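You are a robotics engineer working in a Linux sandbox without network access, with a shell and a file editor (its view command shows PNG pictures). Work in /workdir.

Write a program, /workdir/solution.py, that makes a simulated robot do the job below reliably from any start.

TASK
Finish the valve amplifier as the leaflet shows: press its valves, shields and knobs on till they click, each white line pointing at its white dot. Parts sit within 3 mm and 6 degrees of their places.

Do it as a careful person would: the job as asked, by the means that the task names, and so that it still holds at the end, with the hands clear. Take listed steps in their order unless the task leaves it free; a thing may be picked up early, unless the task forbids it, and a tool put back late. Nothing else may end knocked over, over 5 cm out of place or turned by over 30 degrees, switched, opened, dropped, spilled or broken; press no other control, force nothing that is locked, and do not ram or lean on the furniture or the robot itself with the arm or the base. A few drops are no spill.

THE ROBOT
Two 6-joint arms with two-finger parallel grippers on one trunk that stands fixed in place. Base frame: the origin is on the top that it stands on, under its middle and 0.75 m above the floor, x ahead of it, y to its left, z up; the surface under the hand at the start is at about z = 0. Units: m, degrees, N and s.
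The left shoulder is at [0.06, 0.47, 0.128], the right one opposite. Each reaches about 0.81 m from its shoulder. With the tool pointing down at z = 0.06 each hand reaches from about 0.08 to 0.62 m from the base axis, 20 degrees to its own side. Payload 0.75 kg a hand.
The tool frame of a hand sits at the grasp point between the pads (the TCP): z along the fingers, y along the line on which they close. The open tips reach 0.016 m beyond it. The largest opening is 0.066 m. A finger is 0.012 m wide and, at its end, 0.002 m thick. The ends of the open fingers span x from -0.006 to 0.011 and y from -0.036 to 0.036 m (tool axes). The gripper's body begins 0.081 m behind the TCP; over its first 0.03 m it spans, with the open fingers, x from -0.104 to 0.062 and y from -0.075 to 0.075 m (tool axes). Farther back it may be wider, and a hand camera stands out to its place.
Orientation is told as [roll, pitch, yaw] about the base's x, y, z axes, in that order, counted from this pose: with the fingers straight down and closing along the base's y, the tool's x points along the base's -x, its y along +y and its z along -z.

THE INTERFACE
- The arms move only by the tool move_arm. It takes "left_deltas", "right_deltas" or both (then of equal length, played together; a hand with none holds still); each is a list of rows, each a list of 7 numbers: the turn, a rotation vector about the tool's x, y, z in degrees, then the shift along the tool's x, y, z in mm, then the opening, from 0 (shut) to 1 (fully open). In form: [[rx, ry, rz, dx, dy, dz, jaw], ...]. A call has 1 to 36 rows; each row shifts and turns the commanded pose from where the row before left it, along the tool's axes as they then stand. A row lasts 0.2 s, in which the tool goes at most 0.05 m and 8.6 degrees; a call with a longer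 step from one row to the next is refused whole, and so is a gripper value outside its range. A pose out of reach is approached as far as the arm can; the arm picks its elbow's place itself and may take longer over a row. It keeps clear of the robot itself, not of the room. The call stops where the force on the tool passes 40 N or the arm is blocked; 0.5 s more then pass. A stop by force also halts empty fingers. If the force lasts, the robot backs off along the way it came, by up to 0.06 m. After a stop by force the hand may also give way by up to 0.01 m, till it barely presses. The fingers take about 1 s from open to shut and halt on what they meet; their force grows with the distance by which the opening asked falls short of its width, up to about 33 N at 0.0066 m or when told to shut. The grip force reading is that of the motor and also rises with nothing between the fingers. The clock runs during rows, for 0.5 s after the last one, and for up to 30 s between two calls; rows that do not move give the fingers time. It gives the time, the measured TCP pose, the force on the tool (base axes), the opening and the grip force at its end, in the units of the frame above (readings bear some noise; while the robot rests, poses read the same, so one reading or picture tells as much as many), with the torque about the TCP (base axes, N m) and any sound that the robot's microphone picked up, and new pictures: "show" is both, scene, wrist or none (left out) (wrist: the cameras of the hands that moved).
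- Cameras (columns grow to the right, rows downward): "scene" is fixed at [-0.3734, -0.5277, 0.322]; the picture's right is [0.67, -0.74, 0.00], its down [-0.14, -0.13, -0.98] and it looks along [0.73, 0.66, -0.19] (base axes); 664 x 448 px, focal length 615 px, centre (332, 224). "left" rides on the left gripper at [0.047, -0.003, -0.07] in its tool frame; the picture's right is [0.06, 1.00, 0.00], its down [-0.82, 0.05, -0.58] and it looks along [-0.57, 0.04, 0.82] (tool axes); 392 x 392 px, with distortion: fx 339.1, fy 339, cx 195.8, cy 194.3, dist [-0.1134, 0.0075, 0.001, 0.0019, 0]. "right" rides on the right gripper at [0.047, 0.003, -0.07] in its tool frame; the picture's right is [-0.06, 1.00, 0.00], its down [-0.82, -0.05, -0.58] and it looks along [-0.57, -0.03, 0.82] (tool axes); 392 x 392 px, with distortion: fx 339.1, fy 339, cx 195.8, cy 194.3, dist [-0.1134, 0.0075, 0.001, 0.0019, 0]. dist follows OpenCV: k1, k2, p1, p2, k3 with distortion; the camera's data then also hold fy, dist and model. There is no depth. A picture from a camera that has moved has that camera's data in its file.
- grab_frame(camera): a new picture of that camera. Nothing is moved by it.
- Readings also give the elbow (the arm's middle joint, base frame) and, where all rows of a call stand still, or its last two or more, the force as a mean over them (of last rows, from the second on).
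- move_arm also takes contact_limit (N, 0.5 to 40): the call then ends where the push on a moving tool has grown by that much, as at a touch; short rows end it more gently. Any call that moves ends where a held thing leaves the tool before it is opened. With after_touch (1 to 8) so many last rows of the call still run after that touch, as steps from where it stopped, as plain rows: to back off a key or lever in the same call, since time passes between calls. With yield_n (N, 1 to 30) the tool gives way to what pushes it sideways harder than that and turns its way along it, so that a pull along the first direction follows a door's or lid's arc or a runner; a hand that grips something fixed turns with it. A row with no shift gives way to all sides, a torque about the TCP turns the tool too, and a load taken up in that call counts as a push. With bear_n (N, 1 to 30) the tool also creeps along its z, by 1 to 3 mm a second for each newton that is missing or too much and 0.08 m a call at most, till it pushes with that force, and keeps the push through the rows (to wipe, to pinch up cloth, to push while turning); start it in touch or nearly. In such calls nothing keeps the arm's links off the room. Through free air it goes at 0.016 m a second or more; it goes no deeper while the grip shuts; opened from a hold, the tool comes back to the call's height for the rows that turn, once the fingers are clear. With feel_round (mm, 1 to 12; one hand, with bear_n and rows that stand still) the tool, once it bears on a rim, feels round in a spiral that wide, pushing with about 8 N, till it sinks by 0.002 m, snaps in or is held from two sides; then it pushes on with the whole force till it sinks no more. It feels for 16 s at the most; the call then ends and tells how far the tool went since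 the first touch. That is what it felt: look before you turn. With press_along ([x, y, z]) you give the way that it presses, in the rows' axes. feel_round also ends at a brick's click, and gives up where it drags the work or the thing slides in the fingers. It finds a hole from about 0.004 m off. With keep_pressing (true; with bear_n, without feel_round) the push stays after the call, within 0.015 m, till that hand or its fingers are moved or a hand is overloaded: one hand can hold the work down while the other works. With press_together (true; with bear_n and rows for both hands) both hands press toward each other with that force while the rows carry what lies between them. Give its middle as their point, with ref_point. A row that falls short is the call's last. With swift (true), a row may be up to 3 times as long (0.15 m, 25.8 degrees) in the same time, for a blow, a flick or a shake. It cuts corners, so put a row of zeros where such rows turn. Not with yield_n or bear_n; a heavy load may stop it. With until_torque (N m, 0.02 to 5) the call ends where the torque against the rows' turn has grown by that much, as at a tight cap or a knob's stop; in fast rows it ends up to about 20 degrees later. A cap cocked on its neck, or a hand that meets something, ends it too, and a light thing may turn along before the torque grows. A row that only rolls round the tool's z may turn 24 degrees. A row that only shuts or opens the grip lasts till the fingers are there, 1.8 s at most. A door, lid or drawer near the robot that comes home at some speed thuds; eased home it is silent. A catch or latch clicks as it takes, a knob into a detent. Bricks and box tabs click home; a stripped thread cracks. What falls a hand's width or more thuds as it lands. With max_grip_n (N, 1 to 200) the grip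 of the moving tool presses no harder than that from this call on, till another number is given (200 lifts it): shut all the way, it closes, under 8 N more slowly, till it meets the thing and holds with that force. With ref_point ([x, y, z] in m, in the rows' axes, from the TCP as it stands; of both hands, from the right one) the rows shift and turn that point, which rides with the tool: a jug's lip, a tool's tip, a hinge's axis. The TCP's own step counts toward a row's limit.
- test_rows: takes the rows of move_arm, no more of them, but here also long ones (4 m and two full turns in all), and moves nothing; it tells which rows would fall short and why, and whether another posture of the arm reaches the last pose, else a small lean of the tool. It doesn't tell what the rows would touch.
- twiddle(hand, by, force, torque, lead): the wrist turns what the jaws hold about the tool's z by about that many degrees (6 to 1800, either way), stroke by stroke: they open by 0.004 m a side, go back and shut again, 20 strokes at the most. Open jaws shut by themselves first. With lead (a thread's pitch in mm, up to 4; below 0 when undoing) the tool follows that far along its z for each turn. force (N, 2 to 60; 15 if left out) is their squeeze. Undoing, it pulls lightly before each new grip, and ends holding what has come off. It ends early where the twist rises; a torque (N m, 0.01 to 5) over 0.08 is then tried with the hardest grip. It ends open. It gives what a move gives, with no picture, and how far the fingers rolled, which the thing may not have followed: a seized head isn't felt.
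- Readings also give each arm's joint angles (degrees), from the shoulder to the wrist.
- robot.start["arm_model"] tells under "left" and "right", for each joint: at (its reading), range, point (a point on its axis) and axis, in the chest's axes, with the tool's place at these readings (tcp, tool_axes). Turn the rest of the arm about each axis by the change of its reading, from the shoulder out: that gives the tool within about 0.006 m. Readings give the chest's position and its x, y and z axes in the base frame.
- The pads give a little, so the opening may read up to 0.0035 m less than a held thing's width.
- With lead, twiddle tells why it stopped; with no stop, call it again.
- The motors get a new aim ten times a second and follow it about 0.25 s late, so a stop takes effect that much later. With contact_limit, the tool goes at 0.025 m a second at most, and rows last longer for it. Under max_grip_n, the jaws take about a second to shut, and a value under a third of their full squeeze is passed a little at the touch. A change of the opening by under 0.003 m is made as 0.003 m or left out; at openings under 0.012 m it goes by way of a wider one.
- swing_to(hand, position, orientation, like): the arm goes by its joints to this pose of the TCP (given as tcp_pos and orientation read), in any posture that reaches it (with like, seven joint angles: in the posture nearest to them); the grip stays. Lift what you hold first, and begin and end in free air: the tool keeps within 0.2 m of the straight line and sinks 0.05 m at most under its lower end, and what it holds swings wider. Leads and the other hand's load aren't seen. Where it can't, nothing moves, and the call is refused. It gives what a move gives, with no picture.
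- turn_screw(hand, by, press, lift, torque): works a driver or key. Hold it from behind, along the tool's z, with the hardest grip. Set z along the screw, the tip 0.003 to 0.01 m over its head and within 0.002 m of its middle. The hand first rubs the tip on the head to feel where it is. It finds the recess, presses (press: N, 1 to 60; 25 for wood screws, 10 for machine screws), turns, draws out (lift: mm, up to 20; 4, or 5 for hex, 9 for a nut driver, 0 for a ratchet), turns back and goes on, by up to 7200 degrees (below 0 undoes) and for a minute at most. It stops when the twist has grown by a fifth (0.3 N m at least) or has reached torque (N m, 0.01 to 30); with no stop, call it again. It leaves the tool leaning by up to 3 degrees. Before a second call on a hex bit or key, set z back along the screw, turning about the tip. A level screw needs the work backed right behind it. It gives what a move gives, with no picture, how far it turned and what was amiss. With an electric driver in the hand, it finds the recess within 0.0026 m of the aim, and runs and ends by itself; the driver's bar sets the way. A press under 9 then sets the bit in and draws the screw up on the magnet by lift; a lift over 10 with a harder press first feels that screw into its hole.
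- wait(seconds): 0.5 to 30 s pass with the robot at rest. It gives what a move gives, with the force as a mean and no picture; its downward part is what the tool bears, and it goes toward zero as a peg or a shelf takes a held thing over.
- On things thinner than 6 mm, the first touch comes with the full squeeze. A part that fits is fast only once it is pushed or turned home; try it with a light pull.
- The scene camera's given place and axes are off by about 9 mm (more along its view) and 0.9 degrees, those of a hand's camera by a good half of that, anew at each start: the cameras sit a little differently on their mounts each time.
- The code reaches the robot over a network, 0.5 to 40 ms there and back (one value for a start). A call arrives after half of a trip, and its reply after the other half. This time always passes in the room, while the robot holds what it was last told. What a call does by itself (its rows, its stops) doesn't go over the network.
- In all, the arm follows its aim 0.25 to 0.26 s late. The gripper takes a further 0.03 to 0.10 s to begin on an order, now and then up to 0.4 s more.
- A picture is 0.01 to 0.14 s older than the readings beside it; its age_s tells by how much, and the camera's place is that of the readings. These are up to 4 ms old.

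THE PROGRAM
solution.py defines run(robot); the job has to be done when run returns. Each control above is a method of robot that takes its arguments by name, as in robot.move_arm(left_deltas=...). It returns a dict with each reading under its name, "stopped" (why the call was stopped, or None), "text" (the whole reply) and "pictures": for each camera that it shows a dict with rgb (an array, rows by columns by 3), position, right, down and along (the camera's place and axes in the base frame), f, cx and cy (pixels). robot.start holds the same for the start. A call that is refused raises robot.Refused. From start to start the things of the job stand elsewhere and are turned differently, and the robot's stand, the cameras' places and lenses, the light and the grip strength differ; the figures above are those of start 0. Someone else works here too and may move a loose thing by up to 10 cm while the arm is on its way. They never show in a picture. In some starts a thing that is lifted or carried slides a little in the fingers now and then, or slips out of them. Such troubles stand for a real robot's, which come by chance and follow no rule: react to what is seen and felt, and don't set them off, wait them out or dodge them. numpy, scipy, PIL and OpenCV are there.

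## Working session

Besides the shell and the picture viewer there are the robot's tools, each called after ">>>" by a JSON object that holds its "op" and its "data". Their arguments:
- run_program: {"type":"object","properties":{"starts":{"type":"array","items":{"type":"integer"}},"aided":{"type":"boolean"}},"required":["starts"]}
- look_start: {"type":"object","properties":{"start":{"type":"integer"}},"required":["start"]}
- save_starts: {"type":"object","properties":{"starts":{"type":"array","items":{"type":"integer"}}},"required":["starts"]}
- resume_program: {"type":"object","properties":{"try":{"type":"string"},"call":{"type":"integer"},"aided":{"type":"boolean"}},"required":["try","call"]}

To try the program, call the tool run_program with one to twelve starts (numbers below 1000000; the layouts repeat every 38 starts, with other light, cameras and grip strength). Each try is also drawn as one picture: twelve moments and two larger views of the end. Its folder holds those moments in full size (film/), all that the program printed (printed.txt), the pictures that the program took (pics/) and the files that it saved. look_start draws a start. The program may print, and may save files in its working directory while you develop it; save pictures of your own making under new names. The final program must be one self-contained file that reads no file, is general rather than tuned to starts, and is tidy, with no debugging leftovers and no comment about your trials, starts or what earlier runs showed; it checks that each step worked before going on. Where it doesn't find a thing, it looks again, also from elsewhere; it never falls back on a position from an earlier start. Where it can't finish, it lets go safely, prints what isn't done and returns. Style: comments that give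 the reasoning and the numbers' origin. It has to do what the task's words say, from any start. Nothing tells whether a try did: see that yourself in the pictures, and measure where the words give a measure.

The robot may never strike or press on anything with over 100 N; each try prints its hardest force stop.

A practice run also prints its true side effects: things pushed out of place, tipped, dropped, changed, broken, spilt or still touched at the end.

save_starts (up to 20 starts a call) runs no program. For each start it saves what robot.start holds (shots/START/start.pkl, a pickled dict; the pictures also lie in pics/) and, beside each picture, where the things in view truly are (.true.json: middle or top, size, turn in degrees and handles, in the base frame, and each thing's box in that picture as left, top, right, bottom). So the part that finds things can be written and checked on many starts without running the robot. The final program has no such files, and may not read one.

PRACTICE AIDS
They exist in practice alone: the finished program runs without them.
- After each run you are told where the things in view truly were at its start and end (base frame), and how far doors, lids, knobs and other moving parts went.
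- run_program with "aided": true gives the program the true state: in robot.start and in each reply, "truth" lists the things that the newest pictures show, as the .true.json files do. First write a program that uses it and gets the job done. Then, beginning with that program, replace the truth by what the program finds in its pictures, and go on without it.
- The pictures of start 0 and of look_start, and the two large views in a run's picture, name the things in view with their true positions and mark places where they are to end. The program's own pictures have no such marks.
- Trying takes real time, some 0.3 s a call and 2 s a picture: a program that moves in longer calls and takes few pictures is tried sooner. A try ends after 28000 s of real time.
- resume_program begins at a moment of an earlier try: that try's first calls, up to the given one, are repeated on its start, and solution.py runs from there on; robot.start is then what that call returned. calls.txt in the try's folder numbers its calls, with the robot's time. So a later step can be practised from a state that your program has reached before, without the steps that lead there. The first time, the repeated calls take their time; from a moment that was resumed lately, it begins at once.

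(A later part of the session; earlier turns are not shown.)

```bash
cd /workdir && ls && cat src/a_base.py
```

```text
amp1.py
ba.py
cam.py
e1.py
e2.py
e3.py
e4.py
e5.py
e6.py
fr.py
kfit.py
kfit2.py
kfit3.py
kin.py
lib0.py
lib1.py
mm.py
mont.py
off.py
pics
runs
shots
solution.py
src
start0
t1.py
tab.py
v
vv.pkl
x_common.py
import cv2
import numpy as np
from scipy.optimize import least_squares
from scipy.spatial.transform import Rotation

MM = 0.001
DEG = np.pi / 180
EX, EY, UP = np.eye(3)
SIDES = ("left", "right")


# --------------------------------------------------------------------------- geometry

def unit(v):
    return v / (np.linalg.norm(v, axis=-1, keepdims=True) + 1e-12)


def turn(rotvec):
    """The rotation matrix of a rotation vector."""
    return cv2.Rodrigues(np.asarray(rotvec, float))[0]


def turn_of(matrix):
    """The rotation vector of a rotation matrix."""
    return Rotation.from_matrix(matrix).as_rotvec()


def angle_between(a, b):
    return np.arccos(np.clip(unit(a) @ unit(b), -1, 1))


def heading(angle):
    return np.array([np.cos(angle), np.sin(angle), 0.0])


def wrapped(angle):
    return (angle + np.pi) % (2 * np.pi) - np.pi


def axes_from(z, x):
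    """Axes with the given z, and with x as near to the given one as it can be."""
    z = unit(np.asarray(z, float))
    x = x - z * (x @ z)
    if np.linalg.norm(x) < 1e-6:
        x = np.cross(z, [0.48, 0.6, 0.64])
    x = unit(x)
    return np.column_stack([x, np.cross(z, x), z])


class Pose:
    """A rigid placement. pose @ pose chains two, pose @ points places points."""

    def __init__(self, R=np.eye(3), p=(0, 0, 0)):
        self.R, self.p = R, np.array(p, float)

    def __matmul__(self, other):
        if isinstance(other, Pose):
            return Pose(self.R @ other.R, self.R @ other.p + self.p)
        return np.asarray(other) @ self.R.T + self.p

    def inv(self):
        return Pose(self.R.T, -self.R.T @ self.p)

    def local(self, points):
        return (points - self.p) @ self.R

    def shifted(self, by):
        return Pose(self.R, self.p + by)

    def nudged(self, step):
        """Turned about its own origin by step[:3] and shifted by step[3:], along the outer axes."""
        return Pose(turn(step[:3]) @ self.R, self.p + step[3:])

    def toward(self, other, share):
        return self.nudged(share * np.r_[turn_of(other.R @ self.R.T), other.p - self.p])

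    def gap(self, other):
        """The distance and the angle to another pose."""
        return np.linalg.norm(self.p - other.p), np.linalg.norm(turn_of(self.R.T @ other.R))


def flat_pose(x, y, yaw, z=0.0):
    return Pose(turn(UP * yaw), (x, y, z))


def yaw_of(pose):
    return np.arctan2(pose.R[1, 0], pose.R[0, 0])


# --------------------------------------------------------------------------- the arms

# Link lengths as robot.start["arm_model"] gives them.
UPPER_ARM = np.array([0.05955, 0, 0.3])
FOREARM, HAND = 0.3, 0.2
WRIST_TO_TOOL = np.array([[0, 0, 1], [0, 1, 0], [-1, 0, 0.0]])
# The joints' ranges less a margin. Past 76 degrees the waist meets the trunk; the wrist is kept
# bent one way, clear of its singular posture.
JOINT_RANGE = np.array([[-60, 74], [-95, 67], [16, 172], [-165, 165], [14, 122], [-169, 169]]) * DEG
PARKED = np.array([0, -30, 100, 0, 105, 0]) * DEG
# How far each joint trails its command through friction, measured by coming at a pose from both sides.
JOINT_LAG = np.array([0.1, 0.55, 0.4, 0.15, 0.15, 0.1]) * DEG
FULL_OPENING = 66 * MM


class Arm:
    """Kinematics of one arm. Joint angles are always those that the motors read; `errors` holds what
    calibration found between these and the truth: 6 joint offsets, the shoulder's shift, and the turn
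    and shift of the camera on its mount."""

    def __init__(self, side, start):
        self.side = side
        self.shoulder = np.add(start["chest position"], start["arm_model"][side]["point"][1])
        self.signs = np.array([-1, 1, 1, -1, 1, -1]) if side == "left" else np.ones(6)
        self.errors = np.zeros(15)
        self.opening = FULL_OPENING
        self.nominal_mount = read_tool(start, side).inv() @ read_camera(start["pictures"][side])

    def links(self, q, errors):
        """Elbow, wrist and tool pose."""
        a = (q + errors[:6]) * self.signs
        upper = turn(UP * a[0]) @ turn(EY * a[1])
        fore = upper @ turn(EY * (a[2] - np.pi / 2))
        R = fore @ turn(EX * a[3]) @ turn(EY * a[4]) @ turn(EX * a[5]) @ WRIST_TO_TOOL
        elbow = self.shoulder + errors[6:9] + upper @ UPPER_ARM
        wrist = elbow + fore[:, 0] * FOREARM
        return elbow, wrist, Pose(R, wrist + R[:, 2] * HAND)

    def tool(self, q):
        return self.links(q, self.errors)[2]

    def tool_as_read(self, q):
        return self.links(q, np.zeros(15))[2]

    def mount(self, errors=None):
        """The camera's pose in the tool frame."""
        return self.nominal_mount.nudged((self.errors if errors is None else errors)[9:])

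    def solve(self, pose, errors):
        wrist = pose.p - HAND * pose.R[:, 2] - self.shoulder - errors[6:9]
        out, upper = np.hypot(*wrist[:2]), np.linalg.norm(UPPER_ARM)
        span, crank = np.hypot(out, wrist[2]), np.arctan2(UPPER_ARM[0], UPPER_ARM[2])
        rise = np.arccos(np.clip((upper ** 2 + span ** 2 - FOREARM ** 2) / (2 * upper * span), -1, 1))
        bend = np.arccos(np.clip((span ** 2 - upper ** 2 - FOREARM ** 2) / (2 * upper * FOREARM), -1, 1))
        waist, lean, elbow = np.arctan2(wrist[1], wrist[0]), np.arctan2(out, wrist[2]) - rise - crank, bend + crank
        W = (turn(UP * waist) @ turn(EY * (lean + elbow - np.pi / 2))).T @ pose.R @ WRIST_TO_TOOL.T
        a = [waist, lean, elbow, np.arctan2(W[1, 0], -W[2, 0]), np.arccos(np.clip(W[0, 0], -1, 1)),
             np.arctan2(W[0, 1], W[0, 2])]
        return wrapped(a * self.signs - errors[:6])

    def reach(self, pose, spare=0.0):
        """The joint angles for a true tool pose, or None if they are not within range by `spare`."""
        q = self.solve(pose, self.errors)
        return q if np.all((q > JOINT_RANGE[:, 0] + spare) & (q < JOINT_RANGE[:, 1] - spare)) else None


def read_tool(reply, side):
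    turned = Rotation.from_euler("xyz", reply[side + "_orientation"], degrees=True).as_matrix()
    return Pose(turned @ np.diag([-1.0, 1, -1]), reply[side + "_tcp_pos"])


def read_camera(picture):
    return Pose(axes_from(picture["along"], np.asarray(picture["right"])), picture["position"])


class Driver:
    """Sends moves to the robot and keeps its latest readings."""

    def __init__(self, robot):
        self.robot, self.reply = robot, robot.start
        self.arms = {side: Arm(side, robot.start) for side in SIDES}

    def joints(self, arm):
        """The TCP reading is finer than the joint readings, so it is used wherever both agree."""
        coarse = np.delete(self.reply[arm.side + "_joint angles"], 2) * DEG
        change = wrapped(arm.solve(read_tool(self.reply, arm.side), np.zeros(15)) - coarse)
        return coarse + change if np.abs(change).max() < 1 * DEG else coarse

    def tool(self, arm):
        return arm.tool(self.joints(arm))

    def width(self, arm):
        return self.reply[arm.side + "_width"]

    def send(self, arm, rows, **options):
        """Plays rows of (turn, shift); False if the robot stopped on the way."""
        rows = [[*map(float, row), arm.opening / FULL_OPENING] for row in rows]
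        for first in range(0, len(rows), 36):
            self.reply = self.robot.move_arm(**{arm.side + "_deltas": rows[first:first + 36]}, **options)
            if self.reply["stopped"] or "out of reach" in self.reply["text"]:
                return False
        return True

    def follow(self, arm, path, stride=40 * MM, **options):
        """Moves through a list of joint angles. Each joint is led by its friction lag while it moves;
        the lead is taken back at the end, or the joint would creep on while the robot rests."""
        q = self.joints(arm)
        aims, lead = [q], np.zeros(6)
        for goal in path:
            way = goal - q
            lead = np.clip(lead + 3 * way, -JOINT_LAG, JOINT_LAG)
            distance = np.linalg.norm(arm.tool(goal).p - arm.tool(q).p)
            count = int(max(distance / stride, np.abs(way).max() / (8 * DEG))) + 1
            aims += [q + way * k / count + lead for k in range(1, count + 1)]
            q = goal
        rows = []
        poses = [arm.tool_as_read(aim) for aim in aims + [aims[-1]] * 2 + [q]]
        for a, b in zip(poses, poses[1:]):
            distance, angle = a.gap(b)
            count = int(max(distance / (48 * MM), angle / (8.4 * DEG))) + 1
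            for k in range(count):
                step = a.toward(b, k / count).inv() @ a.toward(b, (k + 1) / count)
                rows.append(np.r_[turn_of(step.R) / DEG, step.p / MM])
        return self.send(arm, rows, **options)

    def settle(self, arm, pose, within=0.6 * MM, tries=5):
        """Corrects the small rest by which the soft joints miss a pose."""
        q = arm.solve(pose, arm.errors)
        for _ in range(tries):
            distance, angle = self.tool(arm).gap(pose)
            if distance + 0.05 * angle < within or not self.follow(arm, [q]):
                break
        return self.tool(arm).gap(pose)[0]

    def set_opening(self, arm, opening, **options):
        arm.opening = float(np.clip(opening, 0, FULL_OPENING))
        self.send(arm, np.zeros((2, 6)), **options)

    def look(self, arm):
        """A still row lets the arm come to rest and gives a picture together with its readings."""
        self.send(arm, np.zeros((1, 6)), show="wrist")
        return View(arm, self.joints(arm), self.reply["pictures"][arm.side], self.width(arm))
```

```bash
cd /workdir && cat src/b_view.py && cat x_common.py && cat off.py && cat kfit3.py
```

```text
# --------------------------------------------------------------------------- pictures

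class View:
    """A hand camera's picture with the pose that it was taken from."""

    def __init__(self, arm, q, picture, width):
        self.arm, self.q, self.width = arm, q, width
        self.rgb = np.asarray(picture["rgb"], np.float32)
        self.size = np.array(self.rgb.shape[1::-1])
        self.focal = np.array([picture["f"], picture.get("fy", picture["f"])])
        self.centre = np.array([picture["cx"], picture["cy"]])
        self.dist = np.asarray(picture.get("dist", np.zeros(5)), float)
        self.place()

    def place(self):
        self.tool = self.arm.tool(self.q)
        self.camera = self.tool @ self.arm.mount()

    def project(self, points, camera=None):
        """Pixels of points; those behind the camera or far outside its field get (-99, -99)."""
        P = (camera or self.camera).local(points)
        depth = np.maximum(P[..., 2], 1e-4)
        x, y = P[..., 0] / depth, P[..., 1] / depth
        k1, k2, p1, p2, k3 = self.dist
        r2 = x * x + y * y
        radial = 1 + r2 * (k1 + r2 * (k2 + r2 * k3))
        uv = np.stack([x * radial + 2 * p1 * x * y + p2 * (r2 + 2 * x * x),
                       y * radial + 2 * p2 * x * y + p1 * (r2 + 2 * y * y)], -1)
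        return np.where((r2 < 1.5)[..., None], uv * self.focal + self.centre, -99.0)

    def inside(self, uv, border=2):
        return np.all((uv >= border) & (uv <= self.size - 1 - border), axis=-1)

    def pixel_size(self, point):
        return max(self.camera.local(point)[2], 0.03) / self.focal[0]


def sample(image, uv):
    """Bilinear values of an image at pixels of any array shape."""
    flat = uv.reshape(-1, 2).astype(np.float32)
    grid = np.zeros((len(flat) // 1024 + 1, 1024, 2), np.float32)
    grid.reshape(-1, 2)[:len(flat)] = flat
    values = cv2.remap(image, grid, None, cv2.INTER_LINEAR, borderMode=cv2.BORDER_REPLICATE)
    return values.reshape(-1, *image.shape[2:])[:len(flat)].reshape(uv.shape[:-1] + image.shape[2:])


def square(count, step):
    """A centred square grid of points in the plane z = 0."""
    line = (np.arange(count) - (count - 1) / 2) * step
    return np.stack([*np.meshgrid(line, line), np.zeros((count, count))], -1)


def vertex(before, at, after):
    """Where the parabola through three equally spaced values peaks, from the middle one."""
    return np.clip((before - after) / np.minimum(2 * (before - 2 * at + after), -1e-9), -1, 1)


def aimed(arm, eye, target, roll):
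    """The tool pose that puts the camera at `eye`, facing `target`, its picture's right toward `roll`."""
    return Pose(axes_from(target - eye, heading(roll)), eye) @ arm.mount().inv()


# --------------------------------------------------------------------------- the amplifier

# The amplifier's frame lies on the table under its middle: x along the sockets, from GAIN to VOLUME,
# y toward the transformers. Its measures were triangulated from hand camera pictures.
DECK, SOCKET_TOP = 50 * MM, 63.8 * MM
SOCKETS = np.array([[-75, -2], [-25, -2], [26, -2], [75, -2]]) * MM
SHAFTS = np.array([[-62, -60], [0, -60], [62, -60]]) * MM
SOCKET_DOT, SHAFT_DOT = heading(-90 * DEG), heading(-135 * DEG)
PATCH_STEP = 0.4 * MM


def drawn(half, shape):
    """A smooth-edged template of a shape(x, y), given in mm."""
    count = int(2 * half * MM / PATCH_STEP)
    x, y, _ = np.moveaxis(square(4 * count, PATCH_STEP / 4) / MM, -1, 0)
    return cv2.resize(shape(x, y).astype(np.float32), (count, count), interpolation=cv2.INTER_AREA)


def socket_face(x, y):
    face = (np.hypot(x, y) < 15.5) & (np.hypot(x, y) > 4.2) & ~((np.abs(x) < 1.3) & (np.abs(y + 2.8) < 2.8))
    for pin in (np.arange(8) + 0.5) * 45 * DEG:
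        face &= np.hypot(x - 8.7 * np.sin(pin), y - 8.7 * np.cos(pin)) > 1.4
    return face


def deck_marks():
    """(place, template) of the 4 socket faces, the 7 white dots and the 30 dial ticks."""
    dot = drawn(4.8, lambda x, y: np.hypot(x, y) < 3)
    marks = [(np.r_[xy, SOCKET_TOP], drawn(11.2, socket_face)) for xy in SOCKETS]
    marks += [(np.r_[xy, DECK] + 24 * MM * SOCKET_DOT, dot) for xy in SOCKETS]
    marks += [(np.r_[xy, DECK] + 18 * MM * SHAFT_DOT, dot) for xy in SHAFTS]
    for angle in np.arange(-45, 199, 27) * DEG:
        c, s, _ = heading(angle)
        tick = drawn(3.6, lambda x, y: (np.abs(x * c + y * s) < 2) & (np.abs(y * c - x * s) < 0.5))
        marks += [(np.r_[xy, DECK] + 16.26 * MM * heading(angle), tick) for xy in SHAFTS]
    return marks


MARKS = deck_marks()


def match_marks(view, amp, marks, reach):
    """Looks for deck marks within `reach` of where they should be. Gives their places and pixels.
    Correlation is normalised, so that glare on the deck does no harm."""
    red = np.ascontiguousarray(view.rgb[..., 0])
    places, pixels = [], []
    for place, template in marks:
        if not view.inside(view.project(amp @ place), 5):
            continue
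        grid = square(len(template) + 2 * int(reach / PATCH_STEP), PATCH_STEP)
        patch = sample(red, view.project(amp @ (place + grid)))
        blur = 0.9 * view.pixel_size(amp @ place) / PATCH_STEP
        template = cv2.GaussianBlur(template, (0, 0), blur, borderType=cv2.BORDER_REPLICATE)
        score = cv2.matchTemplate(patch, template, cv2.TM_CCOEFF_NORMED)
        row, column = np.unravel_index(score.argmax(), score.shape)
        if score.max() > 0.7 and 0 < min(row, column) and max(row, column) < len(score) - 1:
            peak = np.array([column + vertex(*score[row, column - 1:column + 2]),
                             row + vertex(*score[row - 1:row + 2, column])])
            places.append(place)
            pixels.append(view.project(amp @ (place + np.r_[(peak - (len(score) - 1) / 2) * PATCH_STEP, 0])))
    return np.reshape(places, (-1, 3)), np.reshape(pixels, (-1, 2))


def track_amp(view, amp, doubt):
    """Refines the amplifier's pose in one view, from coarse marks to fine ones. `doubt` is how far the
    given pose may be off. Gives the pose, and the marks that agree with it."""
    step = np.zeros(6)
    spread = np.repeat([doubt / 0.25, doubt], 3)
    stages = [(22 * MM, MARKS[:4], 6), (8 * MM, MARKS[:11], 2), (3 * MM, MARKS, 0.7), (1.6 * MM, MARKS, 0.4)]
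    for reach, marks, noise in stages:
        if reach > 3 * doubt and reach > 3 * MM:
            continue
        places, pixels = match_marks(view, amp.nudged(step), marks, reach)
        if len(places):
            step = least_squares(lambda s: np.r_[(view.project(amp.nudged(s) @ places) - pixels).ravel() / noise,
                                                 s / spread], step, loss="cauchy", x_scale=0.01).x
    amp = amp.nudged(step)
    good = np.linalg.norm(view.project(amp @ places) - pixels, axis=1) < 1.2
    return amp, places[good], pixels[good]


def search_amp(view):
    """Finds the amplifier anywhere in a view, by its row of four pale sockets on blue."""
    step, middle = 2 * MM, np.array([0.3, 0.05, SOCKET_TOP])
    uv = view.project(middle + square(320, step))
    colour = sample(view.rgb, uv) * view.inside(uv)[..., None]
    pale = np.log(colour[..., 0] + 20)
    guesses = []
    grid = square(100, step)
    for yaw in np.arange(0, 360, 4) * DEG:
        x, y, _ = np.moveaxis(grid @ turn(UP * yaw), -1, 0)
        discs = np.min([np.hypot(x - sx, y - sy) for sx, sy in SOCKETS], axis=0) < 15.5 * MM
        around = (np.abs(x) < 98 * MM) & (np.abs(y) < 24 * MM) & ~discs
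        score = cv2.filter2D(pale, -1, (discs / discs.sum() - around / around.sum()).astype(np.float32))
        row, column = np.unravel_index(score.argmax(), score.shape)
        guesses.append((score.max(), *(middle[:2] + (np.array([column, row]) - 159.5) * step), yaw))
    found = [track_amp(view, flat_pose(*guess[1:]), 10 * MM) for guess in sorted(guesses, reverse=True)[:6]]
    amp, places, _ = max(found, key=lambda result: len(result[1]))
    return amp if len(places) >= 14 else None


def calibrate(arms, amp, sightings):
    """Fits the arms' errors and the amplifier's place to sightings (view, amplifier's pose as the camera
    saw it). Gives the amplifier's pose and each sighting's miss."""
    # Expected sizes of the errors, from the robot's description.
    spread = np.r_[np.full(6, 2 * DEG), 0.5 * MM, 0.5 * MM, 1.5 * MM, np.full(3, 0.5 * DEG), np.full(3, 5 * MM)]

    def misses(x):
        errors, wanted, out = dict(zip(arms, x[3:].reshape(-1, 15))), flat_pose(*x[:3]), []
        for view, seen in sightings:
            mine = errors[view.arm]
            got = view.arm.links(view.q, mine)[2] @ view.arm.mount(mine) @ seen
            # A turn counts as the shift that it makes at 0.2 m, about the distance of view.
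            out.append(np.r_[turn_of(got.R @ wanted.R.T) * 0.2, got @ (UP * DECK) - wanted @ (UP * DECK)])
        return np.array(out)

    def cost(x):
        miss = misses(x).ravel() / (0.3 * MM)
        return np.r_[miss / (1 + (miss / 2) ** 2) ** 0.25, (x[3:].reshape(-1, 15) / spread).ravel()]

    first = np.r_[amp.p[:2], yaw_of(amp), np.ravel([arm.errors for arm in arms])]
    x = least_squares(cost, first, x_scale=0.01).x
    for arm, errors in zip(arms, x[3:].reshape(-1, 15)):
        arm.errors = errors
    for view, _ in sightings:
        view.place()
    return flat_pose(*x[:3]), np.linalg.norm(misses(x), axis=1)

import pickle,time
np.set_printoptions(precision=4,suppress=True,linewidth=200)
HP=np.array([[0,.036,.016],[0,-.036,.016],[.06,0,-.07],[-.104,.03,-.095],[-.104,-.03,-.095],[.03,.075,-.081],[.03,-.075,-.081],[-.03,.075,-.081],[-.03,-.075,-.081],[0,0,-.2]])
def high(arm,q0,q,zmin=0.135):
    if q0 is q: zmin+=0.012
    for t in np.linspace(0.1,1,10 if q0 is not q else 1):
        P=arm.tool(q0+(q-q0)*t)@HP
        if P[:,2].min()<zmin or (P[:,0]-np.maximum(P[:,2],0)*0.45).max()>0.40 or np.hypot(P[:,0],P[:,1]).min()<0.13: return False
    return True
def gohigh(d,arm,q):
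    if high(arm,d.joints(arm),q): return d.follow(arm,[q])
    for k in range(300):
        rng=np.random.default_rng(k);m=(d.joints(arm)+q)/2+rng.normal(size=6)*0.25
        if arm.reach(arm.tool(m)) is not None and high(arm,d.joints(arm),m) and high(arm,m,q): return d.follow(arm,[m,q])
    print('no path');return False
def do_cal(d,n=9,verbose=False):
    for arm in d.arms.values(): d.follow(arm,[PARKED])
    amp=None;S=[];rng=np.random.default_rng(0)
    for arm in d.arms.values():
        s=1 if arm.side=='left' else -1
        if amp is None:
            q=arm.reach(aimed(arm,np.array([0.27,0.14,0.38]),np.array([0.31,0.05,0.05]),np.pi/2));gohigh(d,arm,q)
            v=d.look(arm);amp=search_amp(v);print('amp',amp and amp.p)
            amp=flat_pose(*amp.p[:2],np.arctan2(amp.R[1,0],amp.R[0,0]))
        C=[]
        while len(C)<150:
            tgt=amp@np.array([0,-0.03,DECK]);el=rng.uniform(0,38)*DEG
            eye=tgt+rng.uniform(.17,.3)*(np.sin(el)*heading(rng.uniform(0,6.28))+np.cos(el)*UP)
            q=arm.reach(aimed(arm,eye,tgt,rng.uniform(0,6.28)),2*DEG)
            if q is not None and abs(q[3])<1.9 and q[2]>30*DEG and high(arm,q,q): C.append(q)
        C=np.array(C);Wt=np.array([2,2,1.5,1,1.3,0.6]);ch=[int(np.argmin(np.abs(C[:,3])+np.abs(C[:,5])))]
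        while len(ch)<n: ch.append(int(np.argmax(np.min(np.linalg.norm((C[:,None]-C[ch][None])*Wt,axis=2),1))))
        while ch:
            k=min(ch,key=lambda i:np.abs(C[i]-d.joints(arm)).max());ch.remove(k)
            if not gohigh(d,arm,C[k]): print('fail');continue
            v=d.look(arm);a,pl,px=track_amp(v,amp,20*MM)
            if len(pl)<12:
                a=search_amp(v)
                if a is not None: a,pl,px=track_amp(v,a,3*MM)
            if verbose: print(arm.side,len(pl),(C[k]-v.q)/DEG)
            if len(pl)>=12: S.append((v,v.camera.inv()@a));amp,m=calibrate(list(d.arms.values()),amp,S)
        gohigh(d,arm,PARKED)
    print('cal',len(S),np.median(m)/MM,m.max()/MM,amp.p,np.arctan2(amp.R[1,0],amp.R[0,0])/DEG)
    for arm in d.arms.values(): print(arm.side,(arm.errors[:6]/DEG).round(1),(arm.errors[6:9]/MM).round(1),(arm.errors[9:12]/DEG).round(1),(arm.errors[12:]/MM).round(1))
    return amp,S
def vdump(v): return dict(side=v.arm.side,q=v.q,width=v.width,pic=dict(rgb=v.rgb.astype(np.uint8),f=v.focal[0],fy=v.focal[1],cx=v.centre[0],cy=v.centre[1],dist=v.dist))
def adump(d): return {s:dict(a.__dict__,nominal_mount=(a.nominal_mount.R,a.nominal_mount.p)) for s,a in d.arms.items()}

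def aload(D):
    out={}
    for k,v in D.items():
        a=Arm.__new__(Arm);a.__dict__.update(v);a.nominal_mount=Pose(*v['nominal_mount']);out[k]=a
    return out
def vload(arms,v): return View(arms[v['side']],v['q'],v['pic'],v['width'])
import glob
for f in sorted(glob.glob('/workdir/src/*.py')): exec(compile(open(f).read(),f,'exec'))
exec(open('/workdir/x_common.py').read())
from cam import *
from scipy.optimize import least_squares
exec(open('lib1.py').read().split('def inlim')[0])
exec(open('kfit.py').read().split("V=pickle")[1].split('\n',1)[1].split('for run')[0])
from lib0 import rpy2R
V=pickle.load(open('vv.pkl','rb'))
for run in('006_start1','006_start2','006_start4'):
  for h in('left','right'):
    W=[v for v in V if v['run']==run and v['h']==h];prev=np.radians([0,-30,100,0,105,0])
    for v in W: v['q']=q6of(v['l'][h+'_joint angles']);v['tau']=torques(h,v['q']);v['dir']=np.tanh((v['q']-prev)/0.02);prev=v['q']
    def res(x,mode):
        r=[]
        for v in W:
            dq=x[:6]+('k' in mode)*x[17:23]*v['tau']+('d' in mode)*x[23:29]*v['dir']+('g' in mode)*x[29:35]*np.tanh(v['tau']/0.03)+('s' in mode)*x[35:41]*v['q']
            R,p=fk(h,v['q']+dq);Rn,pn=fk(h,v['q'])
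            Rt_,pt_=(rpy2R(v['l'][h+'_orientation']),np.array(v['l'][h+'_tcp_pos']))
            Rg,cg=(Rt_@camR(h),pt_+Rt_@CAMP[h])
            Rc=R@Rot.from_rotvec(x[6:9]).as_matrix()@Rn.T@Rg;c=p+R@(Rn.T@(cg-pn)+x[9:12])
            RA=Rot.from_rotvec([x[15]*('t' in mode),x[16]*('t' in mode),0]).as_matrix()@v['RA'];Rt=RA@v['Rf'];ct=v['A']+x[12:15]+[0,0,0.005]+RA@v['cf']
            r.append(np.r_[Rot.from_matrix(Rt@Rc.T).as_rotvec()*0.2,(ct+Rt[:,2]*0.22-c-Rc[:,2]*0.22)])
        return np.r_[np.ravel(r)/0.0003,x[:6]/0.05,x[6:9]/0.01,x[9:12]/0.005,x[12:15]/0.01,x[15:]/0.03]
    print(run[4:],h,end=' ')
    for mode in('','t','k','d','g','s','kdg'):
        s=least_squares(res,np.zeros(41),args=(mode,),x_scale=0.01);r=res(s.x,mode)[:6*len(W)].reshape(-1,6)*0.3
        print(mode,r.std().round(3),end=' ')
        if mode=='': print((s.x[12:15]*1e3).round(1),np.degrees(s.x[:6]).round(1),end=' ')
    print('\n     ',(s.x[12:15]*1e3).round(1),'k',np.degrees(s.x[18:23]).round(2),'d',np.degrees(s.x[23:29]).round(2),'g',np.degrees(s.x[32:35]).round(2))
```

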